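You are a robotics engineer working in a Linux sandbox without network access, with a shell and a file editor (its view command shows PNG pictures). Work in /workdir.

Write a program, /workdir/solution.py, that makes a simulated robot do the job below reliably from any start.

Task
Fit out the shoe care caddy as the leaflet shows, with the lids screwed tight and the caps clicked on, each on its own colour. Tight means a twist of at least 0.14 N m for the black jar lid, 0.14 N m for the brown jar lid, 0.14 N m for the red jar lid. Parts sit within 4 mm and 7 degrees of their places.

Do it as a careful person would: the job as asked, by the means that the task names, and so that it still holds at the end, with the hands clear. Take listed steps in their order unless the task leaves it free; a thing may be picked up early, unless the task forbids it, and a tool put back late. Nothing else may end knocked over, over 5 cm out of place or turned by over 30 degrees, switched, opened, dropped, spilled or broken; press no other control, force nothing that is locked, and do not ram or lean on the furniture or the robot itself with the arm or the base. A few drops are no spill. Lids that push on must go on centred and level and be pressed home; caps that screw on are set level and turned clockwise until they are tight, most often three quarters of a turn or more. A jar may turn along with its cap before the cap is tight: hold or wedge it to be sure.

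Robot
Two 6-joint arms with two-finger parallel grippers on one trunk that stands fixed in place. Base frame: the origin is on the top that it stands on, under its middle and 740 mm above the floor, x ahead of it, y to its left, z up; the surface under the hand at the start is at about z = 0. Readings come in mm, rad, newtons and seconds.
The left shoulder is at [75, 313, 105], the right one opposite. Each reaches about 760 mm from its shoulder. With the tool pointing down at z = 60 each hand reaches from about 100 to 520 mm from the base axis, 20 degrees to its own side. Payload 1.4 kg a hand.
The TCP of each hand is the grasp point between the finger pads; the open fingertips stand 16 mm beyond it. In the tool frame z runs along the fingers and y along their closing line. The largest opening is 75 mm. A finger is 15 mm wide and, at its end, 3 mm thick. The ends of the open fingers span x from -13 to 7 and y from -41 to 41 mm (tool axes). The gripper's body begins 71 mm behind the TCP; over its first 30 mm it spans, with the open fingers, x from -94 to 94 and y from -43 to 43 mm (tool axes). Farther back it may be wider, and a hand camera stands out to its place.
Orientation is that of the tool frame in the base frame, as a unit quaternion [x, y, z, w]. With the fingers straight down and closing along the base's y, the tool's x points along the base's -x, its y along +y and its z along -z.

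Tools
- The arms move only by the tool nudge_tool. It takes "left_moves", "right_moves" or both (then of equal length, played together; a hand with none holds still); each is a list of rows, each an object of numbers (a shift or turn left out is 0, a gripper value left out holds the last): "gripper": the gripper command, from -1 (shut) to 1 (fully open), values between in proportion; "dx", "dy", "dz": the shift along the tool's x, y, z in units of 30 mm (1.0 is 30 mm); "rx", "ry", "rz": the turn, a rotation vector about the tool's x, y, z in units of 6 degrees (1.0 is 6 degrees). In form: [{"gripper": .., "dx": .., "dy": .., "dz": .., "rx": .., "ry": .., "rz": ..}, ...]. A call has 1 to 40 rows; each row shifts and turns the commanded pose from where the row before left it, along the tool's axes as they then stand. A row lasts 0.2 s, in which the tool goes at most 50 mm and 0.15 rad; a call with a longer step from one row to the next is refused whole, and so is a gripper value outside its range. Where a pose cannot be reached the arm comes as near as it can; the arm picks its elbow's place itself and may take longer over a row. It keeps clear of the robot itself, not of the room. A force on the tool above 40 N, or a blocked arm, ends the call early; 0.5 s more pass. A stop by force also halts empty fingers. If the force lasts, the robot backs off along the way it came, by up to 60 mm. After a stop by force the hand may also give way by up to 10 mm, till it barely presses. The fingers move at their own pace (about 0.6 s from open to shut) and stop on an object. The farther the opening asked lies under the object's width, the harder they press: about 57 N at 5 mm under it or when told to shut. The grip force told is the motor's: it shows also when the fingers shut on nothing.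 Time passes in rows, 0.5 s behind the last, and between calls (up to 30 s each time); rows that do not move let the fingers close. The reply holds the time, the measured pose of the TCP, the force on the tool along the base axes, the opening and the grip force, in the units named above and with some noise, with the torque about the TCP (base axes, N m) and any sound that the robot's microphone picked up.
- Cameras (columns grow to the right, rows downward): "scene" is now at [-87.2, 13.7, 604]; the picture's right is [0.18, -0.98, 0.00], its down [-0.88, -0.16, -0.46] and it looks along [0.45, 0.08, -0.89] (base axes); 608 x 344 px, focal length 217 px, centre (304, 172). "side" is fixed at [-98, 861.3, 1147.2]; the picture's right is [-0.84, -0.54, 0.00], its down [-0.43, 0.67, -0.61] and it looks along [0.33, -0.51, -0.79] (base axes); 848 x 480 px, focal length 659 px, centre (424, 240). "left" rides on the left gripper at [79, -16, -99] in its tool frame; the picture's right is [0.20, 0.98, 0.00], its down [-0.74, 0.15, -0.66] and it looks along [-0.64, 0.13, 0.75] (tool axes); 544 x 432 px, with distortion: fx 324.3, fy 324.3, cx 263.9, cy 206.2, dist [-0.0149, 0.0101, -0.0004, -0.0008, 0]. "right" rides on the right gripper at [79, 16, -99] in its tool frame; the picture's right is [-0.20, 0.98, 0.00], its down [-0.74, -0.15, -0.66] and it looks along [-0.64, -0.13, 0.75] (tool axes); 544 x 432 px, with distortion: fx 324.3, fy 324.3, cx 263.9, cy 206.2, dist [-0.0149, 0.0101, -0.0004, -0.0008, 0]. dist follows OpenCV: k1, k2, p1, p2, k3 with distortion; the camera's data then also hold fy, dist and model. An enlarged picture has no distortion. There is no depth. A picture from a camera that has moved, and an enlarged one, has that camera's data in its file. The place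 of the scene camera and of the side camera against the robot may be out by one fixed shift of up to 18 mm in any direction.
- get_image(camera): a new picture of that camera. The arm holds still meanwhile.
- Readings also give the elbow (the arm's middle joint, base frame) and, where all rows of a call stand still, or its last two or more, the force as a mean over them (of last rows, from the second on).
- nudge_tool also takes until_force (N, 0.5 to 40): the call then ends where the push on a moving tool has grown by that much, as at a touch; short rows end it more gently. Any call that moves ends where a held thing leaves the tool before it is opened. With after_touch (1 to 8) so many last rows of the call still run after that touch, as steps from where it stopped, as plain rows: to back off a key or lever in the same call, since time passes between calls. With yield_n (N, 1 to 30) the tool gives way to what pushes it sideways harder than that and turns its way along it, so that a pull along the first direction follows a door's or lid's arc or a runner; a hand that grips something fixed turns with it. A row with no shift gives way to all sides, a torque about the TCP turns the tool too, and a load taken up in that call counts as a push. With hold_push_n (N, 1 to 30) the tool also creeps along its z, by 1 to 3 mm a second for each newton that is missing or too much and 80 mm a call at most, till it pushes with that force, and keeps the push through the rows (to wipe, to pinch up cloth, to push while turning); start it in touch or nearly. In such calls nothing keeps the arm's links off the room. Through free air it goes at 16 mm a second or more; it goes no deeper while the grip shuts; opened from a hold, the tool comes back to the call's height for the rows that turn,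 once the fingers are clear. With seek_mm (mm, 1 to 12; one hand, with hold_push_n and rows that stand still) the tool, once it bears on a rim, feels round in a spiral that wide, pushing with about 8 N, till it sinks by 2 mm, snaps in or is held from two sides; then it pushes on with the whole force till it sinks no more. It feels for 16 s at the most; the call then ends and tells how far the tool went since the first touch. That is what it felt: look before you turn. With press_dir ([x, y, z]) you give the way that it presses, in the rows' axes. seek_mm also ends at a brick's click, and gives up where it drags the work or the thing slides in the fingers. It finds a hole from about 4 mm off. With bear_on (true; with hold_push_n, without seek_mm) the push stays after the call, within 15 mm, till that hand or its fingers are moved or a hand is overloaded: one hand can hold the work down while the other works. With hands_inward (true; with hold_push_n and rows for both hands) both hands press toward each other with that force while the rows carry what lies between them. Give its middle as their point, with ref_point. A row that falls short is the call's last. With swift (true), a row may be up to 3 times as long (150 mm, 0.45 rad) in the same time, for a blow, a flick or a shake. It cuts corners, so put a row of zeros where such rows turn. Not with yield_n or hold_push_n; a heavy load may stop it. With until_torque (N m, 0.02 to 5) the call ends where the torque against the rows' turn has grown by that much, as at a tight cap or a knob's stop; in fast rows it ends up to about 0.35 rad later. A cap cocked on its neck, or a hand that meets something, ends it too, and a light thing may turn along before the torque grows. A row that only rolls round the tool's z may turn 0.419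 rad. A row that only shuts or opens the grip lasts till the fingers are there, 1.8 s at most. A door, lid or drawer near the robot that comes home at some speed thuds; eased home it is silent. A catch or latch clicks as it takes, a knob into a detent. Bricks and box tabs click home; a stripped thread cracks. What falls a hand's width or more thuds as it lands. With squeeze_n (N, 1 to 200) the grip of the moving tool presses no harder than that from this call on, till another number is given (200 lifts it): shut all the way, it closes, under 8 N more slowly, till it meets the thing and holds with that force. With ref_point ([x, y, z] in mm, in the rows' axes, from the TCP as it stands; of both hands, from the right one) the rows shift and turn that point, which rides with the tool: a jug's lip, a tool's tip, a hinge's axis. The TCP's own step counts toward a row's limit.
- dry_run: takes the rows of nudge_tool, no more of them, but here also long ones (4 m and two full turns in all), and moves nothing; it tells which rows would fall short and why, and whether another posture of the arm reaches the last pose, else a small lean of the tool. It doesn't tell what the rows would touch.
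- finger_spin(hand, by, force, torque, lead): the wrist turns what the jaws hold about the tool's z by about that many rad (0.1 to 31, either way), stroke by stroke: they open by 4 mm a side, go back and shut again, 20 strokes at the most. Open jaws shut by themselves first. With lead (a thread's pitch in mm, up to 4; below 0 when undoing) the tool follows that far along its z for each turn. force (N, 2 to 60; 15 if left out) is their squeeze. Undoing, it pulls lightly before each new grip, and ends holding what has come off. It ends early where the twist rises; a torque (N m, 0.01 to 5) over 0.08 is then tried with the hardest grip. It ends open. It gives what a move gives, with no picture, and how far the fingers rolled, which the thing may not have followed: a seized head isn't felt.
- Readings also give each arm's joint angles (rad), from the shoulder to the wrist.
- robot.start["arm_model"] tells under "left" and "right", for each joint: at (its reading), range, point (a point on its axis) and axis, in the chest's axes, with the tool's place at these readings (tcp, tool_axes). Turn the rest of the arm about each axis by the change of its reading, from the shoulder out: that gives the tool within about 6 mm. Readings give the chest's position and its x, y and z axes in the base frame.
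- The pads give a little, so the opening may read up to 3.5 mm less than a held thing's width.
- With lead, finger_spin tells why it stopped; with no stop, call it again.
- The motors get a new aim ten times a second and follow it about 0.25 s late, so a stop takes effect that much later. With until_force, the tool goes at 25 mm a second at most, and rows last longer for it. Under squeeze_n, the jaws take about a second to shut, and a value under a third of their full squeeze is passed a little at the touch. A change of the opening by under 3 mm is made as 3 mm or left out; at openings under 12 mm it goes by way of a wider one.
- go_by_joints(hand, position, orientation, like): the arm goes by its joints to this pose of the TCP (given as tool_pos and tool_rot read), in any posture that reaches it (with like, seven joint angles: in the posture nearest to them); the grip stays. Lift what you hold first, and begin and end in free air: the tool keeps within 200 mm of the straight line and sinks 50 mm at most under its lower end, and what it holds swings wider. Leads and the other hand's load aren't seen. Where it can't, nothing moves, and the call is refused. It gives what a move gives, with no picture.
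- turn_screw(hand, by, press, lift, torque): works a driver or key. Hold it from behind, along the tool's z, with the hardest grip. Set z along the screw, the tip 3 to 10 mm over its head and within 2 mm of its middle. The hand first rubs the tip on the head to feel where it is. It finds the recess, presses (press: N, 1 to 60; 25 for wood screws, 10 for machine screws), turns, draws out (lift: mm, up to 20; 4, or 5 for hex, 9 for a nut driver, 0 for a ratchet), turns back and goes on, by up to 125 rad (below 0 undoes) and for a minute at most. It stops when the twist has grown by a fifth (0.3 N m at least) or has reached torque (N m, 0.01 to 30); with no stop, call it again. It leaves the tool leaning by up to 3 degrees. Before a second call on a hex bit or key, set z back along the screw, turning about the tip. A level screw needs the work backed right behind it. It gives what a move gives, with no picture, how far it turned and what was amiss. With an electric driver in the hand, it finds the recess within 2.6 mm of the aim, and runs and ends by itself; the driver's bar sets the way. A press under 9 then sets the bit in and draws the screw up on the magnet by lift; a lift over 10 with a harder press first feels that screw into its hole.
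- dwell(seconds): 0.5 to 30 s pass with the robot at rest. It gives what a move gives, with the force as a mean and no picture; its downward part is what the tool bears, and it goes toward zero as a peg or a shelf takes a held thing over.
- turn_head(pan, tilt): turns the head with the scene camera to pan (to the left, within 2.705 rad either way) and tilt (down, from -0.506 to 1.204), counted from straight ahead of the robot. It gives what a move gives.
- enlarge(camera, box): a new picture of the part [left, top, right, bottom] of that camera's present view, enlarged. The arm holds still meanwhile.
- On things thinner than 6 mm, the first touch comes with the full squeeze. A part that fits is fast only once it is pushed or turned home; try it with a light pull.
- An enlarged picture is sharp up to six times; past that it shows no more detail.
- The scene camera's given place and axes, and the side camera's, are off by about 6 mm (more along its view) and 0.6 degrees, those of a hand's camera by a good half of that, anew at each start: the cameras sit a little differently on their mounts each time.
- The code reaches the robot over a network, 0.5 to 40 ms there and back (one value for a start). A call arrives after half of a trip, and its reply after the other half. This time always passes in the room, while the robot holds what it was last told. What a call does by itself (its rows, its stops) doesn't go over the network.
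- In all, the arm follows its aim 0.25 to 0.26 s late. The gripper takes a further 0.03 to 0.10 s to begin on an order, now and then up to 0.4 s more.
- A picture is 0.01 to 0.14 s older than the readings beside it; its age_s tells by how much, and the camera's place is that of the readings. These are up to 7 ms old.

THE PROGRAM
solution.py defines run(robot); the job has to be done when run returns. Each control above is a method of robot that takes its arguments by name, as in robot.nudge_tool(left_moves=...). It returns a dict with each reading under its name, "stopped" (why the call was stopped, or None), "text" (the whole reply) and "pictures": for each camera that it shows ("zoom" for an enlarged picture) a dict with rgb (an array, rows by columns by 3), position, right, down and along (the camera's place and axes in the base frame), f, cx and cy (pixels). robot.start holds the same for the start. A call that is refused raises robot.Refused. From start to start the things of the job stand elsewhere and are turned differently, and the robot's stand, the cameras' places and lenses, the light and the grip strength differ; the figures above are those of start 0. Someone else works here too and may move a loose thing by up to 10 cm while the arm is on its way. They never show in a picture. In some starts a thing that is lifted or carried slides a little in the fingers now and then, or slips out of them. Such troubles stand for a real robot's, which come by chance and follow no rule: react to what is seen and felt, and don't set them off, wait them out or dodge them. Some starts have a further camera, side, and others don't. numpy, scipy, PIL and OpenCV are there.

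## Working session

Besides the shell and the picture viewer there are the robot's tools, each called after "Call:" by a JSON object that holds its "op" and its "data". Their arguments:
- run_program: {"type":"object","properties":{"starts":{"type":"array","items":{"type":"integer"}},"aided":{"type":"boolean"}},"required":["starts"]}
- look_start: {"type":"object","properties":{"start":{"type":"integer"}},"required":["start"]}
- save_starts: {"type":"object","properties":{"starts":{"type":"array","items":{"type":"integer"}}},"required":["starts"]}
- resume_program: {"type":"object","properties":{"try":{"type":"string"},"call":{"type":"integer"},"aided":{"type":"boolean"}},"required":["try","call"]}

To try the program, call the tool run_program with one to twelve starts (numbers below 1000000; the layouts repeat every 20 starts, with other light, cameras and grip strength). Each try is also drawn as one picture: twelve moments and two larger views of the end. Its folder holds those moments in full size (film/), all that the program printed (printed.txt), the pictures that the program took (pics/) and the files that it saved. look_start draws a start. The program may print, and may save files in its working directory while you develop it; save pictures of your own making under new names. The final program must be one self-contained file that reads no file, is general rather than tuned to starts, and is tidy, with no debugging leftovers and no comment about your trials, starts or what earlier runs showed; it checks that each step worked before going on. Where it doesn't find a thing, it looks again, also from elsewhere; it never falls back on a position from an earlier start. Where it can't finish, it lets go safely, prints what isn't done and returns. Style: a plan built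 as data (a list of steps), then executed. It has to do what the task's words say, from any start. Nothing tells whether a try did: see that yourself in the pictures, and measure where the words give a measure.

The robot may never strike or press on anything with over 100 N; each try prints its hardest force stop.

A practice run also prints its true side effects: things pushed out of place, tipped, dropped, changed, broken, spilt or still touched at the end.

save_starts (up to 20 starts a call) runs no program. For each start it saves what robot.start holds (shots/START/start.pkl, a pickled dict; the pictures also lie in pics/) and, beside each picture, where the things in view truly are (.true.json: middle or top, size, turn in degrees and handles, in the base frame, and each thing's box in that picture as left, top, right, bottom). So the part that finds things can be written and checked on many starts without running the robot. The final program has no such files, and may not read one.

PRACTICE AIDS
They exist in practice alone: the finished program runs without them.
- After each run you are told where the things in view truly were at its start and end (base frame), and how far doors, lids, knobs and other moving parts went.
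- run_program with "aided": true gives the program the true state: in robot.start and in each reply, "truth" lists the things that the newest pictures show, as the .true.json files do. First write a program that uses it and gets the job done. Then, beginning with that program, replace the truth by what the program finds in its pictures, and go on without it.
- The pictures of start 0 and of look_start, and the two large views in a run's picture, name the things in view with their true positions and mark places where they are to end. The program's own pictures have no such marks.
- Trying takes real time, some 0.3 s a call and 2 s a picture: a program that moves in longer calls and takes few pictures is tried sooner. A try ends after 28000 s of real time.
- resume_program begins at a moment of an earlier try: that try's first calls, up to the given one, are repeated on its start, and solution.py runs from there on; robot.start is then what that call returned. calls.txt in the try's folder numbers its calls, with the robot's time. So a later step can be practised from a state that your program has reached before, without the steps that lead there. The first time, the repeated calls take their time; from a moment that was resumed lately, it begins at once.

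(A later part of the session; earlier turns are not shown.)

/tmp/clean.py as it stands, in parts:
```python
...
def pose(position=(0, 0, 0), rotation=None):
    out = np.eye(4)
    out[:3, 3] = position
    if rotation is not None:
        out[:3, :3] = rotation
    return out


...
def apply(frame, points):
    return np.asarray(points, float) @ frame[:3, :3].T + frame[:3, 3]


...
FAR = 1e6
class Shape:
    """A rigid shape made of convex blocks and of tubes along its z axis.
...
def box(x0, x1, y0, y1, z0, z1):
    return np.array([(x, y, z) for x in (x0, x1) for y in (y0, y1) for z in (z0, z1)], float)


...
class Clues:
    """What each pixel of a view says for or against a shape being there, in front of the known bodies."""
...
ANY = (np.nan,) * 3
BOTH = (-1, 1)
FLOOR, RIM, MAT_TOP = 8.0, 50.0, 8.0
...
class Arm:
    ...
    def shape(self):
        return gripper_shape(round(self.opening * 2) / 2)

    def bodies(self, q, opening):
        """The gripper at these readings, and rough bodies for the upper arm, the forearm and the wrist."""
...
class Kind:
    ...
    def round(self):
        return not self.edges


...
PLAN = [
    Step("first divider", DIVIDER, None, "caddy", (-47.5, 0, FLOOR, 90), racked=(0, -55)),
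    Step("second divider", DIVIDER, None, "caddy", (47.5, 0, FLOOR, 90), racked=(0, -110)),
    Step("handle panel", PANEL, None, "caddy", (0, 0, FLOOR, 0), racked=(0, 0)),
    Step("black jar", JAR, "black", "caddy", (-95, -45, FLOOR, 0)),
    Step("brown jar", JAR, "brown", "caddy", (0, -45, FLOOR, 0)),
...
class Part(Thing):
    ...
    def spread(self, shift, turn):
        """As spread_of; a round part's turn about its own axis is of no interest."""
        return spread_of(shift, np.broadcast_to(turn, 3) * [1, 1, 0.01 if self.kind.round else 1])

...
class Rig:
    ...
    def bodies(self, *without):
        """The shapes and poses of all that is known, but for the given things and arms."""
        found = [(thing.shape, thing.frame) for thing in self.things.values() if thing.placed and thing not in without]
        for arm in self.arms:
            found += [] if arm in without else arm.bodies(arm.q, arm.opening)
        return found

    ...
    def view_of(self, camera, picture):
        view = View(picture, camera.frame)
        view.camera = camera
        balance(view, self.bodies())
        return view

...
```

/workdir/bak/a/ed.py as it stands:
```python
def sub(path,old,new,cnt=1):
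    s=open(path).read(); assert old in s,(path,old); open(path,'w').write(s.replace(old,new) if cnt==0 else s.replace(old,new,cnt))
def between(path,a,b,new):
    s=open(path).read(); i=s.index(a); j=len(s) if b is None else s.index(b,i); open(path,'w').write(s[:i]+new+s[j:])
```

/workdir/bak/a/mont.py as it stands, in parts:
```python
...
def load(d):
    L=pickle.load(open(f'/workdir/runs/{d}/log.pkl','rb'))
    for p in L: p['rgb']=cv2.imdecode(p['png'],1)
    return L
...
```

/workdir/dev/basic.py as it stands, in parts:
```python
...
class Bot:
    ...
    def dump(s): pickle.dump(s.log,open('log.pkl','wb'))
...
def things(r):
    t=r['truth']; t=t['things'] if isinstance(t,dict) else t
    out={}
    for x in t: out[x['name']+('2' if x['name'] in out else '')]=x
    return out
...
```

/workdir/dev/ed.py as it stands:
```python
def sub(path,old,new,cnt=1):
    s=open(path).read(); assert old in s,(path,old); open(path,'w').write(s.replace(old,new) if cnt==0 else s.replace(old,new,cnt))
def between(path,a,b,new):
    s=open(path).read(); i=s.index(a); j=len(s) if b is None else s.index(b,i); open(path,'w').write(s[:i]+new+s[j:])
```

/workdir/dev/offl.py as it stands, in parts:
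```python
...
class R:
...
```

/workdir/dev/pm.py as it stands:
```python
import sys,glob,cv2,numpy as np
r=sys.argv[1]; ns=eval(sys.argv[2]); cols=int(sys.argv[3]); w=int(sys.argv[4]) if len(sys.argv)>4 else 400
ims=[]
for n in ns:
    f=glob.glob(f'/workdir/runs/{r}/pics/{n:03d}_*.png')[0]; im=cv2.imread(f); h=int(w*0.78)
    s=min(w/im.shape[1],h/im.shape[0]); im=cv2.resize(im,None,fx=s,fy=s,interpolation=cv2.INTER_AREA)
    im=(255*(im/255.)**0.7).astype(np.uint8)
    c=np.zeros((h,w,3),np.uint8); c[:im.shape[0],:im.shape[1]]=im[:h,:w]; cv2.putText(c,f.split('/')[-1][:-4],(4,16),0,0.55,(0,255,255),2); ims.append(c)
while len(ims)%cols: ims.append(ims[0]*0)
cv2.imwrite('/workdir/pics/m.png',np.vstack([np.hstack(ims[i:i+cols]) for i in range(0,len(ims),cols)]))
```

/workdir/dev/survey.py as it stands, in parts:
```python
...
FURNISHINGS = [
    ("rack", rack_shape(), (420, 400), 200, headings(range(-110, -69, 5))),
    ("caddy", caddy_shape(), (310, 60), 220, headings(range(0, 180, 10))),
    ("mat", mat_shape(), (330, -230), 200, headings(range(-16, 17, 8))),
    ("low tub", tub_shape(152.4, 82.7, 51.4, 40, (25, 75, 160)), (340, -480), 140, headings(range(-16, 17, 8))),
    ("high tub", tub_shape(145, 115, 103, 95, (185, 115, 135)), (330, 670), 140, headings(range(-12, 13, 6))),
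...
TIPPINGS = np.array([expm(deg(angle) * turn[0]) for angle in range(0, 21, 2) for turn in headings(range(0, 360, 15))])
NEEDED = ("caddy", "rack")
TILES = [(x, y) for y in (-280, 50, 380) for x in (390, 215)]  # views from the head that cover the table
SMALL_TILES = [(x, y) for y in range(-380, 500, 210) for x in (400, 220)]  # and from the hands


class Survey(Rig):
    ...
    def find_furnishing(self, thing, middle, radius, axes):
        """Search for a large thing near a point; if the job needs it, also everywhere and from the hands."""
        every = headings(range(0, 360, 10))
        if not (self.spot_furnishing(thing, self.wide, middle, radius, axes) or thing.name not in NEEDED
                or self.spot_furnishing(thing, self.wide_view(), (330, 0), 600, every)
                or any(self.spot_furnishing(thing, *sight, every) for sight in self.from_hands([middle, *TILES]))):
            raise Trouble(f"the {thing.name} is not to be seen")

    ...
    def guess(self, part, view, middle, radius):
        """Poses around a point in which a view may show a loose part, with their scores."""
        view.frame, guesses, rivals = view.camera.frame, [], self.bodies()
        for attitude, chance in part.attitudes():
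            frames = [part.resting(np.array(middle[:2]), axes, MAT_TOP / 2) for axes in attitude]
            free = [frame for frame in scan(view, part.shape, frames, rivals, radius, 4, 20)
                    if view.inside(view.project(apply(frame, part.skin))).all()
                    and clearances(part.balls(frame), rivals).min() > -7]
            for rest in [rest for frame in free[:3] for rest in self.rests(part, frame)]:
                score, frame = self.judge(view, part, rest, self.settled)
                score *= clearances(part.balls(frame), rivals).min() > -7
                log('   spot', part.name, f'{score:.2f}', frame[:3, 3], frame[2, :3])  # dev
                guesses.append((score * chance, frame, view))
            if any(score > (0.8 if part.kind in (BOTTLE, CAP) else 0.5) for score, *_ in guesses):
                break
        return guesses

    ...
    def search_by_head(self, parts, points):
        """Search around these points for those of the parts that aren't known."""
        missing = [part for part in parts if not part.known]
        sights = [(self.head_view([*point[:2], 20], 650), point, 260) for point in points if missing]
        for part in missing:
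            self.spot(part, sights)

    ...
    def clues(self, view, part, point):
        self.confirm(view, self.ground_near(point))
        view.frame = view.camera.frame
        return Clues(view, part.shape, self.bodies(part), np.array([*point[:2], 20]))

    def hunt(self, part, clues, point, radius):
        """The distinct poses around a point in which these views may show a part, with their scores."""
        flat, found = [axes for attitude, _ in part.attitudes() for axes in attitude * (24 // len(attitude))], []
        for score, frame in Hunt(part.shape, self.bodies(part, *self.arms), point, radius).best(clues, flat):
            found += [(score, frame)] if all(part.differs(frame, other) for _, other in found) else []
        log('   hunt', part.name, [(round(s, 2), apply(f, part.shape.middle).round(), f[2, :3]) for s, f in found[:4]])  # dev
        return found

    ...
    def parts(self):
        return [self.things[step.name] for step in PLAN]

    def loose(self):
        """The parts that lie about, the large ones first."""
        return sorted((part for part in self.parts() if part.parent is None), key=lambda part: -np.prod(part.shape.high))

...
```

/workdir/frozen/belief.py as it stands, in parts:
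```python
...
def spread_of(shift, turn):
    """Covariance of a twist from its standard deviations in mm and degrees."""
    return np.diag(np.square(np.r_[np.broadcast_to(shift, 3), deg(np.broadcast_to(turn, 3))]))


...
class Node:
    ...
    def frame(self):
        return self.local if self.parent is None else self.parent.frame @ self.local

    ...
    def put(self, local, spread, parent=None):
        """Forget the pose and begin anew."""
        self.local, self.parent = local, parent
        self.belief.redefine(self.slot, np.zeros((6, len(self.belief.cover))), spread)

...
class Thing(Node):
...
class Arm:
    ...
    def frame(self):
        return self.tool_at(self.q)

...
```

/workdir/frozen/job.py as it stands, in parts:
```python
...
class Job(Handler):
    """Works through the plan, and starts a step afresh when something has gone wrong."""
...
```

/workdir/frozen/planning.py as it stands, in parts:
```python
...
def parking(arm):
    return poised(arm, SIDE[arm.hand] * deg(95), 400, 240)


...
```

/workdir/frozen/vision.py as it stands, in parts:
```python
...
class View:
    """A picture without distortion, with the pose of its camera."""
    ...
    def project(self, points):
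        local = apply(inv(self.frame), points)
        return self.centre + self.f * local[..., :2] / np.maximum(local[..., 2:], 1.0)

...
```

```bash
cd /workdir/dev; sed -n 1,175p handling.py
```

```text
from survey import *

# ---------------------------------------------------------------- handling

SNAP = 1.6  # how far a cap goes down as it clicks
TIGHT = 0.14  # N m
THREAD, RUN = deg(450), 3.7  # how far a lid turns on its thread, and how far it goes down


class Handler(Survey):
    """Takes parts and brings them to where they go, under the eyes of the cameras."""

    # ---- planning

    def spots(self, part):
        """Free places on the table where a part can be stood for a new grasp, the handiest first."""
        places = np.array([(x, y, 20.0) for x in range(150, 500, 25) for y in range(-400, 250, 25)])
        room = np.full(len(places), 70.0)
        for shape, frame in [*self.bodies(part, self.things["mat"], *self.arms), (STAND, np.eye(4))]:
            for z in (4, 20, 45):
                room = np.minimum(room, shape.distance(apply(inv(frame), places * [1, 1, 0] + z * UP)))
        reach = np.array([np.linalg.norm((places - foot)[:, :2], axis=1) for foot in FOOT.values()])
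        costs = np.abs(reach - 340).max(0) - 3 * room
        found, (level, margin) = [], self.terrain(places)
        for k in np.argsort(costs):
            if room[k] > part.kind.width / 2 + (30 if level[k] else 18) and margin[k] > part.kind.width / 2 + 3:
                rest = pose([*places[k, :2], level[k]])
                found += [rest] if all(gap(rest, other)[0] > 70 for other in found) else []
        return found[:7]

    def seat_site(self, part):
        base = self.things[part.step.base]
        return Site(base, base.frame @ part.seat, part.kind.depth + 14, NARROW, 30 if part.kind is CAP else 15)

    def standing_sites(self, part):
        if part.step.racked:
            rack = self.things["rack"]
            return [Site(rack, rack.frame @ pose([*part.step.racked, MAT_TOP]), part.kind.depth + 14, WIDE)]
        return [Site(None, rest, 15, WIDE) for rest in self.spots(part)]

    def lying_sites(self, part):
        """Places on the table for a part to lie, those first from where it can be stood up."""
        bodies, planner = self.bodies(part, *self.arms), self.planner(part)
        rests = [part.resting(spot[:2, 3], turn, spot[2, 3]) for spot in self.spots(part)[:3] for turn in LYING[::3]]
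        sites = [Site(None, rest, 15, WIDE) for rest in rests if np.ptp(self.terrain(apply(rest, part.skin))[0]) == 0
                 and clearances(part.balls(shifted(rest, 12 * UP)), bodies).min() > 10]
        goals, poor = self.standing_sites(part)[:2], []
        for site in sites:
            if any(planner.leg(self.arms, site, goal, 25) for goal in goals):
                yield site
            else:
                poor.append(site)
        yield from poor

    def planner(self, part, room=2.0, fallen=False):
        return Planner(part, self.bodies(part, *self.arms), room, fallen)

    def next_leg(self, part):
        """The carry to make now: to the part's seat, or to a place from where that is easier.
        What is upside down needs both hands."""
        goal, standing = self.seat_site(part), self.standing_sites(part)
        for room in (2.0, -1.0) if part.frame[2, 2] > -0.7 else ():
            planner = self.planner(part, room)
            start = Site(part.parent, part.frame, planner.rise(), WIDE)
            legs = planner.journey(self.arms, start, goal, [])
            if not legs or legs[0].cost > 16 and not part.parent:
                legs = planner.journey(self.arms, start, goal, standing, legs[0].cost - 10 if legs else np.inf) or legs
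            if legs:
                leg = legs[0]
                leg.seat = leg.target.tool @ inv(leg.source.tool) @ part.frame
                leg.seat = leg.seat if leg.base is None else inv(leg.base.frame) @ leg.seat
                log('leg', part.name, leg.arm.hand, 'to', leg.base and leg.base.name, 'costs', [round(l.cost, 1) for l in legs], 'hold', inv(leg.hold)[:3, 3], inv(leg.hold)[:3, 2])  # dev
                return leg
        return self.rescue(part)

    def rescue(self, part):
        """A grasp for a part that lies awkwardly: any from which there is a way on, best without laying it down."""
        for room, margin in ((0.0, WIDE), (-1.0, NARROW), (-3.0, 2.5)):
            planner = self.planner(part, room, fallen=True)
            legs = planner.pickups(self.arms, Site(part.parent, part.frame, planner.rise(), margin))
            log('rescue', part.name, room, [(l.arm.hand, round(l.cost, 1), apply(inv(l.hold), PAD).round(), inv(l.hold)[:3, 2]) for l in legs[:3]], len(legs))  # dev
            if legs:
                return next((leg for leg in legs[:6] + legs[6:30:4]
                             if leg.cost < legs[0].cost + 8 and self.onward(part, leg.arm, leg.hold)), legs[0])
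        raise Trouble(f"the {part.name} can't be reached")

    def leg_to(self, part, arm, hold, sites, room):
        """The carry in this hold to the first of the sites where that can end, or None."""
        planner = self.planner(part, room)
        for site in sites:
            stance = planner.stance(arm, hold, site)
            if stance:
                seat = stance.rest if site.base is None else inv(site.base.frame) @ stance.rest
                return Leg(arm, hold, None, stance, stance.cost, site.base, seat)
        return None

    def onward(self, part, arm, hold, aside=False):
        """The next leg for a part in this hold: to its seat (not with aside), to where it can stand,
        or into the other hand; or None."""
        sites = [self.seat_site(part)] * (not aside) + self.standing_sites(part)
        for room in (2.0, -1.0) * part.pinch(hold).usual:
            leg = self.leg_to(part, arm, hold, sites, room)
            if leg:
                return leg
        taker, = (other for other in self.arms if other is not arm)
        planner, choices = self.planner(part), []
        for cost, other in holds(part, False):
            stances = ((10 * (site is not sites[0]), planner.stance(taker, other, site)) for site in sites[:4])
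            choices.append((cost + next((toll + stance.cost for toll, stance in stances if stance), 40), other))
        return planner.meeting(arm, hold, taker, choices)

    # ---- taking and bringing

    def reach(self, part, leg):
        """Put the open fingers round a part."""
        arm, source, held = leg.arm, leg.source, isinstance(part.parent, Arm)
        grasp, back = inv(source.rest if held else part.frame) @ source.tool, inv(source.tool) @ source.back
        self.at_work = arm, source.tool
        ground = part.parent or self.ground_near(part.frame[:2, 3])
        things = [ground, part] if held or not ground.parent else [ground.parent, ground, part]
        near = [other for other in self.loose() if other.known and 0 < gap(other.frame, part.frame)[0] < 130]
        (self.travel if held else self.go_alone)(arm, arm.joints_for(source.back), min(source.opening, 75))
        for thing, fit in zip(things + near, self.look(arm, *things, *near)):
            unseen = fit.count > 80 and fit.share < 0.3
            if not fit.good and (thing is part and not isinstance(ground, (Part, Arm)) or thing in (part, *near) and unseen):
                raise Trouble(f"the {thing.name} is not where it was")
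        if gap(arm.frame, part.frame @ grasp @ back)[0] > 2.5:
            self.glide(arm, part.frame @ grasp @ back)
        self.glide(arm, part.frame @ grasp, pace=8)
        fit = self.look(arm, *things)[-1]
        if fit.count > 30 and fit.share < 0.3:
            raise Trouble(f"the {part.name} is not between the fingers")
        grasp = grasp @ pose([0, 0, 2.5 * part.pinch(leg.hold).shallow])
        if gap(arm.frame, part.frame @ grasp)[0] > 1.5:
            self.glide(arm, part.frame @ grasp)

    def shut(self, arm, part):
        self.grip(arm, 0, squeeze_n=200)
        if not part.fills(arm):
            raise Trouble(f"the fingers missed the {part.name}")

    def take(self, part, leg):
        arm, source = leg.arm, leg.source
        self.reach(part, leg)
        self.shut(arm, part)
        self.clasp(arm, part)
        self.glide(arm, shifted(arm.frame, source.lifted[:3, 3] - source.tool[:3, 3]), pace=6)
        self.look(arm, part)

    def clasp(self, arm, part):
        """The fingers have shut on a part, which centres it between them."""
        local = inv(arm.frame) @ part.frame
        pinch = local @ part.pinch(local).frame
        axis, across = (pinch[:3, 2], [1, 0, 1]) if part.kind.round else (pinch[:3, 1], [0, 1, 0])
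        turn = pose(PAD) @ pose(rotation=expm(np.cross(axis, unit(axis * across)))) @ pose(-PAD)
        local = shifted(turn @ local, [0, -(turn @ pinch)[1, 3], 0])
        pads = adjoint(inv(local) @ pose(PAD))
        part.put(local, pads @ spread_of([1, 0.3, 1], [0.8, 1.5, 0.8]) @ pads.T + spread_of(0.01, 0.001), arm)
        arm.load, part.guesses = part, [(0.0, np.eye(4))]

    def hand_over(self, part, leg):
        """Pass a part to the other hand in the air."""
        giver, span, away = part.parent, part.pinch(part.local).width, stand_off(part, part.local)
        tool = leg.source.rest @ inv(part.local)
        log('meeting', part.name, 'cost %.1f' % leg.cost, tool[:3, 3], tool[:3, 2], 'taker', leg.source.tool[:3, 2], apply(inv(leg.hold), PAD), inv(leg.hold)[:3, 2])  # dev
        self.at_work = giver, tool
        self.go_alone(giver, giver.joints_for(tool))
        self.look(giver, part)
        self.confirm(self.head_view(apply(part.frame, part.shape.middle), 600), part)
        self.reach(part, leg)
        self.shut(leg.arm, part)
        giver.load = None
        self.clasp(leg.arm, part)
        self.grip(giver, span + 2 * WIDE)
        self.glide(giver, giver.frame @ away)
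```

```bash
cd /workdir/dev; python pm.py 053_start111 "[198,205,206,207,208,209,210,211,212,213,216,230]" 4 450; cat /workdir/runs/053_start111/pics/213_zoom.json; echo; cat vv.py; sed -n 1,114p rig.py; ls /workdir/shots
```

```text
{"position": [-77.4, 0.0, 611.7], "right": [0.0009, -1.0, 0.0], "down": [-0.8412, -0.0007, -0.5408], "along": [0.5408, 0.0005, -0.8412], "f": 749.8, "cx": -58.0, "cy": -84.5, "age_s": 0.117}
"""vv.py run views cols scale [crop] : overlay logged views (last good fit per thing, else belief)"""
from dbg import *
from survey import *
import glob
D.on=False
def shapes():
    S={n:s for n,s,*_ in FURNISHINGS}; b=Belief()
    for s in PLAN: S[s.name]=Part(b,s).shape
    return S
def rundir(r): return sorted(glob.glob(f'/workdir/runs/{r}*'),key=len)[0]
def loadview(r,n):
    p=pickle.load(open(f'{rundir(r)}/v/{n}.pkl','rb')); p['rgb']=cv2.imdecode(p['png'],1); fits=[]
    if os.path.exists(f'{rundir(r)}/v/{n}.fits'):
        f=open(f'{rundir(r)}/v/{n}.fits','rb')
        while True:
            try: fits.append(pickle.load(f))
            except EOFError: break
    v=View(p,p['frame']); return v,p,fits
def show(r,n,scale,crop=None,raw=False):
    v,p,fits=loadview(r,n); S=shapes()
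    B={k:(S[k],f) for k,f in p['things'].items()}
    for h,(f,o,_) in p['arms'].items(): B[h]=(gripper_shape(round(o)),f); S[h]=B[h][0]
    best={}
    for name,rel,sh,cnt,prior in fits:
        if cnt and sh>=best.get(name,0)-0.02: best[name]=sh; B[name]=(S[name],v.frame@rel)
    names=list(B); balance(v,list(B.values()))
    return overlay(v,list(B.values()),draw=[] if raw else [names.index(k) for k in best],scale=scale,crop=crop)
if __name__=='__main__':
    a=sys.argv; ns=eval(a[2]); crop=eval(a[5]) if len(a)>5 else None
    montage([show(a[1],abs(n),float(a[4]),crop,n<0) for n in ns],int(a[3]),labels=ns)
from planning import *
import re
from devlog import *  # dev

# --------------------------------------------------------------------- rig


class Trouble(Exception):
    """A step did not go as expected."""


class Short(Trouble):
    """An arm could go only a share of its way."""

    def __init__(self, arm, share):
        super().__init__(f"the {arm.hand} arm fell short of its aim")
        self.share = share


def rows_between(poses):
    """The rows of nudge_tool that lead from each pose to the next."""
    twists = [twist_of(a, b) / np.repeat([30.0, deg(6)], 3) for a, b in zip(poses, poses[1:])]
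    return [dict(zip(("dx", "dy", "dz", "rx", "ry", "rz"), map(float, twist))) for twist in twists]


def eased(place, pace):
    """Poses along place(0..1) that start and stop gently, at most pace mm apart."""
    probes = [place(share) for share in np.linspace(0, 1, 7)]
    length = 6 * max(max(d, 330 * a) for d, a in map(gap, probes, probes[1:])) / pace
    count = int(np.ceil(length + min(2.0, 0.5 * length) + 1e-6))
    speeds = np.minimum(np.minimum(np.arange(count), np.arange(count)[::-1]) + 1, 3)
    return [place(share) for share in np.cumsum(speeds) / speeds.sum()]


class Rig:
    """The robot with its cameras, and what is known of the things around it."""

    def __init__(self, robot):
        self.robot, self.belief, self.things = robot, Belief(), {}
        self.arms = [Arm(self.belief, hand) for hand in SIDE]
        self.head = Node(self.belief, np.eye(4), np.zeros((6, 6)))
        self.wide, self.clock = None, 0.0
        self.at_work = None  # the arm and the pose of its tool in the present move
        for arm in self.arms:
            arm.read(robot.start)
            arm.aimed = arm.reading

    def call(self, control, **arguments):
        reply = getattr(self.robot, control)(**arguments)
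        self.clock, heard = reply["clock"], reply["text"].partition("heard:")[2].partition("\n")[0]
        for arm in self.arms:
            arm.read(reply)
            if "snap" in heard and arm.load and arm.load.kind is CAP:
                arm.load.fast = True
        log_call(self, control, arguments, reply)  # dev
        return reply

    # ---- moving

    def nudge(self, arm, poses, grip=None, touch=False, **options):
        """One call that leads the arm's reading through these poses; grip is an opening in mm.
        In touch with something, the arm is meant to lag behind its aim."""
        if poses and np.max(np.divide(gap(arm.aimed, poses[0]), [48, 0.145])) > 1:
            poses = [*eased(lambda share: blend(arm.aimed, poses[0], share), 45), *poses[1:]]
        rows = rows_between([arm.aimed, *poses]) or [{}]
        if grip is not None:
            rows[0]["gripper"] = float(np.clip(grip / 37.5 - 1, -1, 1))
        reply = self.call("nudge_tool", **{arm.hand + "_moves": rows}, **options)
        log_spring(arm, [] if reply["stopped"] else poses)  # dev
        short = re.search(r"out of reach, [^:]*: row (?:\d+, )*(\d+)", reply["text"])
        if reply["stopped"] or "hold_push_n" in options:
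            arm.aimed = arm.reading
        elif short and poses:
            arm.aimed = poses[int(short[1]) - 1]
            raise Short(arm, int(short[1]) / len(poses))
        elif poses:
            scatter = 0.3 + max(np.multiply(gap(arm.aimed, poses[-1]), [1, 300])) / 150
            arm.aimed = blend(poses[-1], arm.reading, 0.0 if touch else min(scatter, 1.0))
        for holder in self.arms:
            if holder.load and not holder.load.fills(holder):
                part, holder.load = holder.load, None
                part.put(part.frame, part.spread(10, 10))
                part.known = False
                raise Trouble(f"the {part.name} slipped out of the fingers")
        return reply

    def follow(self, arm, stations, grip=None, pace=40.0):
        """Pass through these joint angles in free air."""
        poses = []
        for a, b in zip([arm.q, *stations], stations):
            poses += eased(lambda share: forward(arm.hand, a + share * (b - a)), pace)
        for first in range(0, len(poses), 36):
            stopped = self.nudge(arm, poses[first:first + 36], grip)["stopped"]
            if stopped:
                raise Trouble(f"the {arm.hand} arm was stopped on its way: {stopped}")

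    def aim(self, arm, tool):
        """What the arm reads when its tool truly has this pose."""
        q = arm.joints_for(tool)
        if slack(q) < -0.02:
            raise Trouble(f"the {arm.hand} arm can't reach there")
        return forward(arm.hand, q)

    def glide(self, arm, tool, pace=12.0, grip=None, **options):
        """Take the tool along a straight line to a pose."""
        start = arm.frame @ inv(arm.reading) @ arm.aimed
        poses = eased(lambda share: self.aim(arm, blend(start, tool, share)), max(pace, gap(start, tool)[0] / 30))
        return self.nudge(arm, poses, grip, **options)

    def grip(self, arm, opening, **options):
        return self.nudge(arm, [], opening, **options)

    # ---- looking

0
1
10
11
12
13
14
15
16
17
18
19
2
3
4
5
7
8
9
```

View /workdir/pics/m.png

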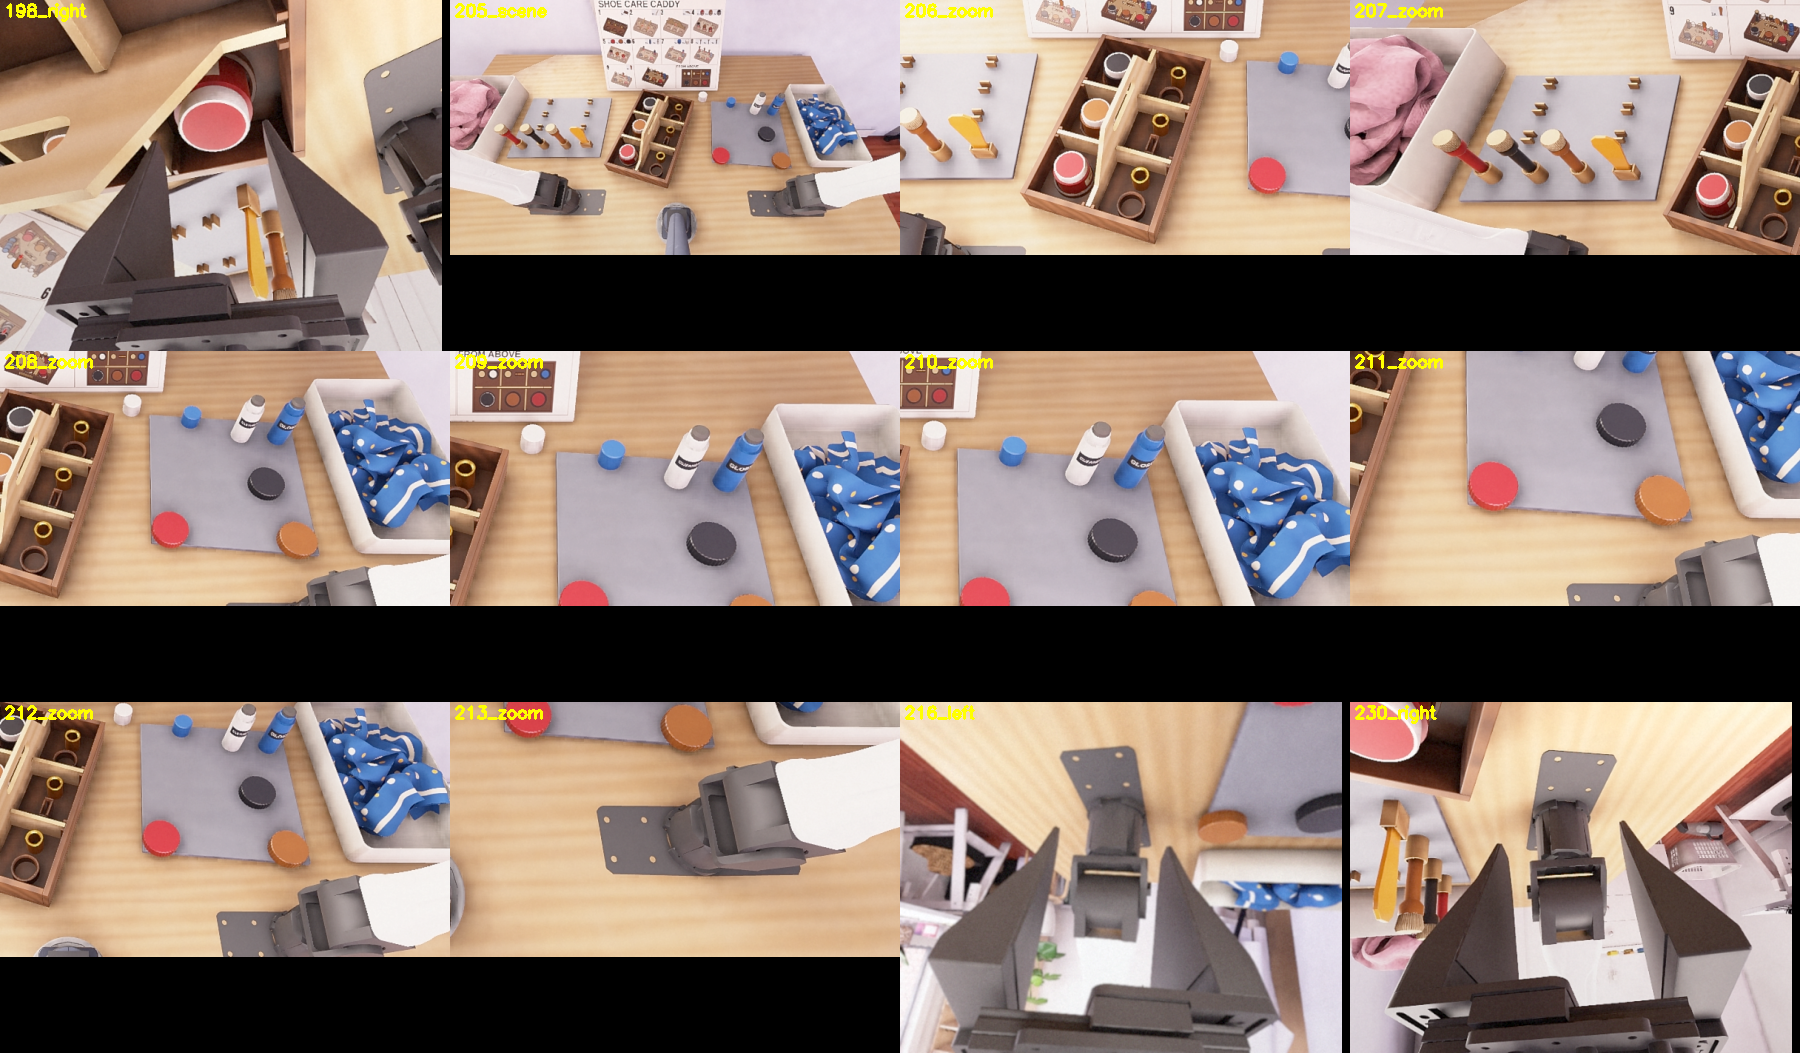

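```bash
cd /workdir/dev; sed -n 8,18p planning.py; grep -n "def bodies" -A16 belief.py; sed -n 74,135p kin.py; grep -n "proof" parts.py
```

```text
LEEWAY = 16.0  # the least clearance on the way
TIPS = (0, 0, 16)  # the fingertips, in the tool's frame
STIFF_LINE = np.array([-0.21, 0.0, -0.98])  # from the TCP through the wrist, in the tool's axes
HEAD = np.array([-80.0, 0.0, 610.0])  # about where the head's camera is
STAND = Shape(tubes=[(0, 0, 0, 55, 0, 70, DARK), (-20, 0, 0, 45, 70, 300, DARK), (-60, 0, 0, 60, 300, 600, DARK)],
              vague=[(box(15, 105, s * 195, s * 405, 0, 10), DARK) for s in BOTH], step=FAR)
# Rods that fill the arms' feet: both ends, and how far the robot keeps a hand's camera and its gripper from them.
FEET = np.array([rod for s in BOTH for rod in ((60, s * 300, 0, 60, s * 300, 105, 76, 122),
                                               (60, s * 220, 10, 60, s * 380, 10, 90, 122))])


176:    def bodies(self, q, opening):
177-        """The gripper at these readings, and rough bodies for the upper arm, the forearm and the wrist."""
178-        tool, points, spins = self.chain(q)
179-        ways = unit(np.diff(points[1:5], axis=0))
180-        links = [(shape, pose(point, np.array([np.cross(spins[1], way), spins[1], way]).T))
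181-                 for shape, point, way in zip(LINKS, points[1:], ways)]
182-        return [(gripper_shape(round(opening * 2) / 2), tool), *links]
# Joints: swing, shoulder, elbow, wrist pitch, wrist lean, roll, all with the
# same sense on both arms.

SIDE = {"left": 1.0, "right": -1.0}
FOOT = {hand: np.array([60.0, 300.0 * side, 105.0]) for hand, side in SIDE.items()}
UPPER, FORE, FORE_BEND, WRIST = 264.0, np.hypot(245.0, 60.0), np.arctan2(60.0, 245.0), 74.0
TOOL = np.array([44.0, 0.0, 166.3])
LOW = np.array([-2.4, -1.5, 0.33, -1.5, -1.45, -2.03])
HIGH = np.array([2.4, 2.0, 3.0, 1.52, 1.45, 2.03])
STIFFNESS = np.array([200.0, 260.0, 280.0, 11.5, 9.5, 8.0])  # N m a radian


def joints_of(hand, reading):
    q, s = reading, SIDE[hand]
    return np.array([-s * q[0], q[1], q[3], q[4], s * (q[5] - np.pi / 2), s * q[6]])


def chain(hand, q):
    """Tool pose, with a point on each joint's axis and those axes."""
    swing = rot("z", q[0])
    shoulder = FOOT[hand] + 20.0 * swing[:, 0]
    elbow = shoulder + UPPER * swing @ rot("y", q[1])[:, 2]
    knuckle = elbow + FORE * swing @ rot("y", q[1] + q[2] - FORE_BEND)[:, 2]
    pitched = swing @ rot("y", q[1] + q[2] + q[3] - np.pi)
    wrist = knuckle - WRIST * pitched[:, 2]
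    leaned = pitched @ rot("x", q[4])
    axes = leaned @ rot("z", q[5]) @ DOWN
    points = np.array([FOOT[hand], shoulder, elbow, knuckle, wrist, wrist])
    spins = np.array([UP, swing[:, 1], swing[:, 1], swing[:, 1], pitched[:, 0], leaned[:, 2]])
    return pose(wrist + axes @ TOOL, axes), points, spins


def forward(hand, q):
    return chain(hand, q)[0]


def inverse(hand, tool):
    """Joint angles for a tool pose, or None when it is too far away."""
    wrist = tool[:3, 3] - tool[:3, :3] @ TOOL - FOOT[hand]
    swing = np.arctan2(wrist[1], wrist[0])
    m = rot("z", -swing) @ tool[:3, :3] @ DOWN
    pitch = np.arctan2(m[0, 2], m[2, 2])
    lean = -np.arcsin(np.clip(m[1, 2], -1, 1))
    roll = np.arctan2(m[1, 0], m[1, 1])
    r = np.hypot(wrist[0], wrist[1]) - 20.0 + WRIST * np.sin(pitch)
    z = wrist[2] + WRIST * np.cos(pitch)
    cosine = (r * r + z * z - UPPER ** 2 - FORE ** 2) / (2 * UPPER * FORE)
    if abs(cosine) > 1:
        return None
    bend = np.arccos(cosine)
    shoulder = np.arctan2(r, z) - np.arctan2(FORE * np.sin(bend), UPPER + FORE * cosine)
    elbow = bend + FORE_BEND
    return np.array([swing, shoulder, elbow, pitch + np.pi - shoulder - elbow, lean, roll])


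def strained(hand, q, point, force):
    """The command at which the soft joints rest at q while this force (N) bears on a point of the tool."""
    _, points, spins = chain(hand, q)
    return q - np.sum(spins * np.cross(point - points, force), 1) / 1000 / STIFFNESS


def slack(q):
17:    proof: float = 0.3  # how well the views have to bear out a pose; more for what has the table's colour
25:               edges=((25, 21, 42, 0), (-25, 21, 42, 0), (65, 21, 42, 0), (-65, 21, 42, 0)), proof=0.48)
27:             spares=((0, 20, 6), (120, 21, 6), (-120, 21, 6)), proof=0.48,
```

```bash
cd /workdir/dev; cp hunt.py /tmp/hunt_v2.py; cp survey.py /tmp/survey_v2.py; cp planning.py /tmp/planning_v2.py; cp job.py /tmp/job_v2.py
cat > z1.py <<'E'
from offl import *
import json,sys,time
RUN='/workdir/runs/053_start111/pics/'
def pic(n):
    f=glob.glob(RUN+f'{n:03d}_*.png')[0]; p=json.load(open(f[:-3]+'json')); p['rgb']=cv2.imread(f)[...,::-1].copy(); return p
import survey as S, rig as G
G.log_view=lambda *a,**k:None
def make():
    job=Job(R(11))
    for name, shape, *_ in FURNISHINGS: job.things[name]=Thing(job.belief,name,shape)
    for step in PLAN:
        part=job.things[step.name]=Part(job.belief,step)
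        if step.racked:
            part.put(pose([*step.racked,MAT_TOP]),part.spread([.6,.4,.2],.5),job.things['rack']); part.known=True
    for a in job.arms: a.q=parking(a)
    p=pic(6); job.head.put(View(p).told,spread_of(11,.6)); job.wide=job.view_of(job.head,p)
    def use(ns):
        def head_view(point,focal):
            ps=[pic(n) for n in ns]
            def off(p):
                v=View(p,job.head.frame); return np.linalg.norm(v.project(np.array(point,float))-v.size/2)/v.f
            return job.view_of(job.head,min(ps,key=off))
        job.head_view=head_view
    job.use=use
    use([7,8,10,12,13,15,16,18,19,20,21,22])
    for name,_,*w in FURNISHINGS: job.find_furnishing(job.things[name],*w)
    job.search_by_head([p for p in job.loose() if 'jar' not in p.name],TILES)
    return job
if __name__=='__main__':
    t=time.time(); job=make()
    for t_ in job.things.values(): print(t_.name,t_.known,t_.frame[:3,3].round())
    del job.head_view, job.use
    job.robot=None
    pickle.dump(job,open('/tmp/j111.pkl','wb')); print(time.time()-t)
E
OMP_NUM_THREADS=1 timeout 100 python z1.py 2>&1 | tail -32; grep -n "LINKS" -A4 belief.py | head -20; grep -n "vague" solid.py vision.py
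```

```text
rack True [413. 382.  -0.]
caddy True [273.  70.  -0.]
mat True [ 293. -240.   -0.]
low tub True [ 312. -485.   -0.]
high tub True [358. 666.   0.]
leaflet True [482.  50.   0.]
first divider True [358. 381.   8.]
second divider True [303. 381.   8.]
handle panel True [413. 382.   8.]
black jar False [0. 0. 0.]
brown jar False [0. 0. 0.]
red jar False [0. 0. 0.]
black lid True [ 210. -234.    8.]
brown lid True [ 181. -318.    8.]
red lid True [ 199. -139.    8.]
white bottle True [ 375. -278.    8.]
blue bottle True [ 370. -338.    8.]
white cap True [ 440. -101.    0.]
blue cap True [ 406. -198.    8.]
black dauber True [236. 416.   8.]
brown dauber True [236. 346.   8.]
red dauber True [235. 486.   8.]
shoe horn True [237. 281.   8.]
37.69332027435303
181:                 for shape, point, way in zip(LINKS, points[1:], ways)]
182-        return [(gripper_shape(round(opening * 2) / 2), tool), *links]
solid.py:20:    def __init__(self, blocks=(), tubes=(), step=4.0, vague=(), glossy=False):
solid.py:21:        sharp, blocks, self.glossy = len(blocks), [*blocks, *vague], glossy
solid.py:132:    return Shape(tubes=tubes, vague=blocks, step=FAR)
```

```bash
cd /workdir/dev; sed -n 14,60p solid.py; sed -n 120,135p solid.py; grep -n "^LINKS" -B1 -A4 *.py | grep -v "^[a-z][0-9]" | head -12; grep -n "def trace" -A22 solid.py vision.py; grep -n "def likeness" -A12 vision.py; grep -n "def balance" -A22 vision.py; grep -n "^DARK" *.py | head -3
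cat > z2.py <<'E'
from z1 import *
def load():
    job=pickle.load(open('/tmp/j111.pkl','rb'))
    for n in ('first divider','second divider','handle panel'): job.things[n].known=False
    return job
if __name__=='__main__':
    job=load(); part=job.things['black lid']; last=apply(part.frame,part.shape.middle); part.known=False
    n=int(sys.argv[1]); point=last if len(sys.argv)<3 else np.array(eval(sys.argv[2]),float)
    view=job.view_of(job.head,pic(n))
    for s,f in job.hunt(part,[job.clues(view,part,point)],point,260)[:4]: print(n,'%.2f'%s,apply(f,part.shape.middle).round(),f[2,:3].round(2))
E
export OMP_NUM_THREADS=1; (timeout 60 python z2.py 212 | tail -4 > /tmp/a) & (timeout 60 python z2.py 205 | tail -4 > /tmp/b) & wait; cat /tmp/a /tmp/b
```

```text
    A block is (corners, colour); a tube is (x, y, inner radius, outer radius,
    z0, z1, colour).  A colour is RGB, or a pair of them for tops and sides; NaN if unknown.
    Vague blocks take up room, but have no edges to look for.  On a glossy shape
    any face may be the brightest.
    """

    def __init__(self, blocks=(), tubes=(), step=4.0, vague=(), glossy=False):
        sharp, blocks, self.glossy = len(blocks), [*blocks, *vague], glossy
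        self.tubes = np.array([t[:6] for t in tubes], float).reshape(-1, 6)
        self.colours = np.array([self._pair(p[-1]) for p in [*blocks, *tubes]])
        self.palette = np.unique([c for c in self.colours.reshape(-1, 3) if np.isfinite(c).all()], axis=0)
        faces, points, tangents, self.corners = [], [np.zeros((0, 3))], [np.zeros((0, 3))], []
        for corners, _ in blocks:
            corners = np.array(corners, float)
            hull = ConvexHull(corners)
            faces.append(np.unique(hull.equations.round(4) + 0.0, axis=0))
            self.corners.append(corners)
            on = (np.abs(corners @ faces[-1][:, :3].T + faces[-1][:, 3]) < 0.05) & (len(faces) <= sharp)
            for i, j in zip(*np.nonzero(np.triu(on.astype(int) @ on.T >= 2, 1))):
                count = int(np.linalg.norm(corners[j] - corners[i]) / step + 0.6)
                share = (np.arange(count)[:, None] + 0.5) / max(count, 1)
                points.append(corners[i] + share * (corners[j] - corners[i]))
                tangents.append(np.tile(unit(corners[j] - corners[i]), (count, 1)))
        self.planes = np.tile([0, 0, 1.0, -FAR], (len(faces), max(map(len, faces), default=0), 1))
        for k, face in enumerate(faces):
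            self.planes[k, :len(face)] = face
        for x, y, inner, outer, z0, z1 in self.tubes:
            self.corners.append(np.array([(x + outer * np.cos(a), y + outer * np.sin(a), z)
                                          for a in np.arange(12) * np.pi / 6 for z in (z0, z1)]))
            for radius in {inner, outer} - {0.0}:
                a = np.linspace(0, 2 * np.pi, max(20, int(2 * np.pi * radius / step)), endpoint=False)
                for z in (z0, z1):
                    points.append(np.c_[x + radius * np.cos(a), y + radius * np.sin(a), z + 0 * a])
                    tangents.append(np.c_[-np.sin(a), np.cos(a), 0 * a])
        self.points, self.tangents, self.step = np.vstack(points), np.vstack(tangents), step
        every = np.vstack(self.corners)
        self.low, self.high = every.min(0), every.max(0)
        self.middle = (self.low + self.high) / 2
        self.radius = np.linalg.norm(self.high - self.low) / 2

    @staticmethod
    def _pair(colour):
        colour = np.array(colour, float)
        return colour if colour.ndim == 2 else np.array([colour, 0.8 * colour])

    def edges(self, eye):
        """Points and tangents of the creases, and of the outline seen from eye."""
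            out = np.where((across > 0) & (along > 0), np.hypot(across, along), np.maximum(across, along))
            best = np.minimum(best, out.min(1))
        return best


def joined(bodies):
    """One shape, without edges, of several upright bodies."""
    blocks, tubes = [], []
    for shape, frame in bodies:
        count, (x, y, z) = len(shape.planes), frame[:3, 3]
        blocks += [(apply(frame, corners), colour) for corners, colour in zip(shape.corners[:count], shape.colours)]
        tubes += [(*tube, colour) for tube, colour in zip(shape.tubes + [x, y, 0, 0, z, z], shape.colours[count:])]
    return Shape(tubes=tubes, vague=blocks, step=FAR)


def box(x0, x1, y0, y1, z0, z1):
models.py-138-
models.py:139:LINKS = [Shape(vague=[(box(-45, 45, -48, 48, -40, length + 40), ANY)]) for length in (UPPER, FORE, WRIST)]
solid.py:147:def trace(bodies, eye, rays, flat=False):
solid.py-148-    """Distance, expected colour and body number (-1: the table) along each ray.
solid.py-149-    With flat, each face has either the colour of a top or that of a side."""
solid.py-150-    depth = np.where(rays[:, 2] < -0.02, eye[2] / np.maximum(-rays[:, 2], 0.02), FAR / 2)
solid.py-151-    colour = np.tile(TABLE_COLOUR, (len(rays), 1))
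solid.py-152-    owner = np.full(len(rays), -1)
solid.py-153-    for number, (shape, frame) in enumerate(bodies):
solid.py-154-        to = apply(frame, shape.middle) - eye
solid.py-155-        near = np.nonzero(to @ to - np.maximum(rays @ to, 0) ** 2 < shape.radius ** 2)[0]
solid.py-156-        if not len(near):
solid.py-157-            continue
solid.py-158-        t, normal, piece = shape.cast(apply(inv(frame), eye), rays[near] @ frame[:3, :3])
solid.py-159-        first = t < depth[near]
solid.py-160-        rows, lit = near[first], np.clip(normal[first] @ frame[2, :3], 0, 1)[:, None]
solid.py-161-        depth[rows], owner[rows], lit = t[first], number, lit.round() if flat else lit
solid.py-162-        colour[rows] = lit * shape.colours[piece[first], 0] + (1 - lit) * shape.colours[piece[first], 1]
solid.py-163-    return depth, colour, owner
287:def likeness(colours, colour):
288-    """Near 1 where a colour could be the given one in more or less light, or more vivid."""
289-    expected = np.log(np.asarray(colour, np.float32) + 25.0)
290-    ratio, tint = np.log(colours + 25.0) - expected, expected - expected.mean(-1, keepdims=True)
291-    shade = ratio.mean(-1, keepdims=True)
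292-    vivid = np.clip((ratio * tint).sum(-1, keepdims=True) / ((tint * tint).sum(-1, keepdims=True) + 1e-6), 0, 0.3)
293-    return np.exp(-0.5 * (shade[..., 0] / 0.42) ** 2 - 0.5 * ((ratio - shade - vivid * tint) ** 2).sum(-1) / 0.17 ** 2)
294-
295-
296-def balance(view, bodies):
297-    """Take the camera's exposure and colour cast out of the view."""
298-    pixels = np.random.default_rng(0).uniform(0, 1, (500, 2)) * view.size
299-    expected = trace(bodies, view.frame[:3, 3], view.rays(pixels))[1]
296:def balance(view, bodies):
297-    """Take the camera's exposure and colour cast out of the view."""
298-    pixels = np.random.default_rng(0).uniform(0, 1, (500, 2)) * view.size
299-    expected = trace(bodies, view.frame[:3, 3], view.rays(pixels))[1]
300-    seen, gain = view.sample(pixels), np.ones(3)
301-    for _ in range(2):
302-        good = likeness(seen * gain, expected) > 0.15
303-        if good.sum() > 40:
304-            gain = np.clip(np.median((expected[good] + 5) / (seen[good] + 5), axis=0), 0.65, 1.7)
305-    view.soft = view.soft * gain.astype(np.float32)
306-
307-
308-def surface(view, shape, frame, others, count):
309-    """Points that the body covers in the view and points just beside it, each
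310-    with the body's colour there and a mark (1 on it, -1 beside it)."""
311-    eye = view.frame[:3, 3]
312-    corners = view.project(apply(frame, np.vstack(shape.corners)))
313-    hull = cv2.contourArea(cv2.convexHull(corners.astype(np.float32)))
314-    pitch = np.sqrt(min(hull, 4 * view.size.prod()) / count) + 0.1
315-    low = np.maximum(corners.min(0), -view.size) - 2 * pitch
316-    high = np.minimum(corners.max(0), 2 * view.size) + 2 * pitch
317-    grid = np.stack(np.meshgrid(np.arange(low[0], high[0], pitch), np.arange(low[1], high[1], pitch)), -1)
318-    rays = view.rays(grid.reshape(-1, 2))
f3.py:4:DARK=((25,22,24),(25,22,24))
models.py:16:DARK = ((50, 46, 46), (50, 46, 46))
212 3.28 [  66. -271.    8.] [ 0.05 -0.36  0.93]
212 3.27 [  65. -269.   13.] [0.29 0.02 0.96]
212 3.27 [  62. -269.   15.] [-0.62 -0.03  0.79]
212 3.26 [  64. -267.   19.] [ 0.4  -0.02  0.92]
205 3.46 [  59. -271.   11.] [ 0.07 -0.47  0.88]
205 3.44 [  60. -271.    9.] [ 0.03 -0.37  0.93]
```

```bash
cd /workdir/dev; cat > z3.py <<'E'
from ed import sub
sub('survey.py','''NEEDED = ("caddy", "rack")
''','''NEEDED = ("caddy", "rack")
# The arms' mounts, with room around them: they are as dark as the black parts.
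MOUNTS = (Shape(vague=[(box(0, 120, s * inner, s * outer, 0, top), ANY) for s in BOTH
                       for inner, outer, top in ((180, 420, 35), (235, 365, 150))], step=FAR), np.eye(4))
''')
sub('survey.py','''view.camera.frame, [], self.bodies()
''','''view.camera.frame, [], [*self.bodies(), MOUNTS]
''')
sub('survey.py','''return Clues(view, part.shape, self.bodies(part), np''','''return Clues(view, part.shape, [*self.bodies(part), MOUNTS], np''')
E
python z3.py; grep -n "^ANY\|^BOTH" *.py | grep -v "^[a-z][0-9]"; grep -n "def scan" -A32 vision.py
export OMP_NUM_THREADS=1; (timeout 60 python z2.py 212 | tail -4 > /tmp/a) & (timeout 60 python z2.py 205 | tail -4 > /tmp/b) & (timeout 60 python z2.py 213 "[66,-271,20]" | tail -4 > /tmp/c) &  (timeout 60 python z2.py 205 "[215,380,20]" | tail -4 > /tmp/d) & wait; cat /tmp/a /tmp/b /tmp/c /tmp/d
```

```text
models.py:17:ANY = (np.nan,) * 3
models.py:18:BOTH = (-1, 1)
338:def scan(view, shape, frames, rivals, radius, pitch, count):
339-    """Slide a body over the table from each of the given poses, as far as radius, and
340-    give the poses in which its colours fit best.  Rivals are bodies already known."""
341-    line = np.arange(-int(radius / pitch), int(radius / pitch) + 1) * pitch
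342-    shifts = np.stack(np.meshgrid(line, line, [0.0]), -1).reshape(-1, 3)
343-    palette = shape.palette
344-    maps = np.array([likeness(view.soft, colour) for colour in palette], np.float32)
345-    for rival, frame in rivals:
346-        alike = ~(likeness(rival.colours.reshape(-1, 1, 3), palette) < 0.4).all(0)
347-        if alike.any():
348-            maps[alike] *= np.where(silhouette(view, rival, frame), 0.3, 1).astype(np.float32)
349-    maps = np.pad([maps, np.maximum(maps - likeness(view.soft, TABLE_COLOUR), 0)], ((0, 0), (0, 0), (1, 1), (1, 1)),
350-                  constant_values=0.25)
351-    moves = (shifts @ view.frame[:3, :3]).astype(np.float32)
352-    found = []
353-    for frame in frames:
354-        points, colours, marks = surface(view, shape, frame, [], max(130, shape.radius ** 2 / 50))
355-        if (marks > 0).sum() < 8 or (marks < 0).sum() < 4:
356-            continue
357-        which = np.abs(colours[:, None] - palette).sum(-1).argmin(1)
358-        local = apply(inv(view.frame) @ frame, points).astype(np.float32)
359-
360-        def fit(rows, picks):
361-            moved = local[picks] + moves[rows, None]
362-            pixels = view.centre + 1.5 + view.f * moved[..., :2] / np.maximum(moved[..., 2:], 1.0)
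363-            u, v = np.clip(pixels, 0, view.size + 1).astype(int).transpose(2, 0, 1)
364-            return maps[(marks[picks] < 0) * 1, which[picks], v, u].mean(1)
365-
366-        on, beside = np.nonzero(marks > 0)[0], np.nonzero(marks < 0)[0]
367-        score = fit(slice(None), on[::len(on) // 8])
368-        rows = np.nonzero(score > max(0.15, 0.4 * score.max()))[0]
369-        score = np.zeros(len(shifts), np.float32)
370-        groups = [on[which[on] == colour] for colour in np.unique(which[on])]
212 2.44 [ 279. -298.   12.] [-0.01  0.04  1.  ]
212 2.41 [ 278. -298.   13.] [-0.02 -0.09  1.  ]
205 3.74 [ 19. -20.  18.] [-0.36 -0.2   0.91]
205 2.68 [ 272. -293.   23.] [ 0.05 -0.67  0.74]
205 2.67 [ 278. -297.   14.] [-0.02 -0.03  1.  ]
205 2.63 [ 278. -297.   14.] [-0.05  0.16  0.99]
213 1.41 [ 199. -432.   49.] [-0.78  0.48  0.4 ]
213 1.40 [ 191. -441.   42.] [0.05 0.84 0.54]
213 1.40 [ 190. -443.   36.] [0.06 0.79 0.61]
213 1.39 [ 191. -437.   50.] [-0.58 -0.62  0.53]
205 2.59 [ 269. -290.   29.] [ 0.57 -0.52  0.63]
205 1.13 [ 201. -447.   38.] [-0.38  0.82  0.43]
205 1.13 [487.  56.  54.] [0.02 0.31 0.95]
205 0.41 [537. -59.  60.] [-0.35 -0.15 -0.92]
```

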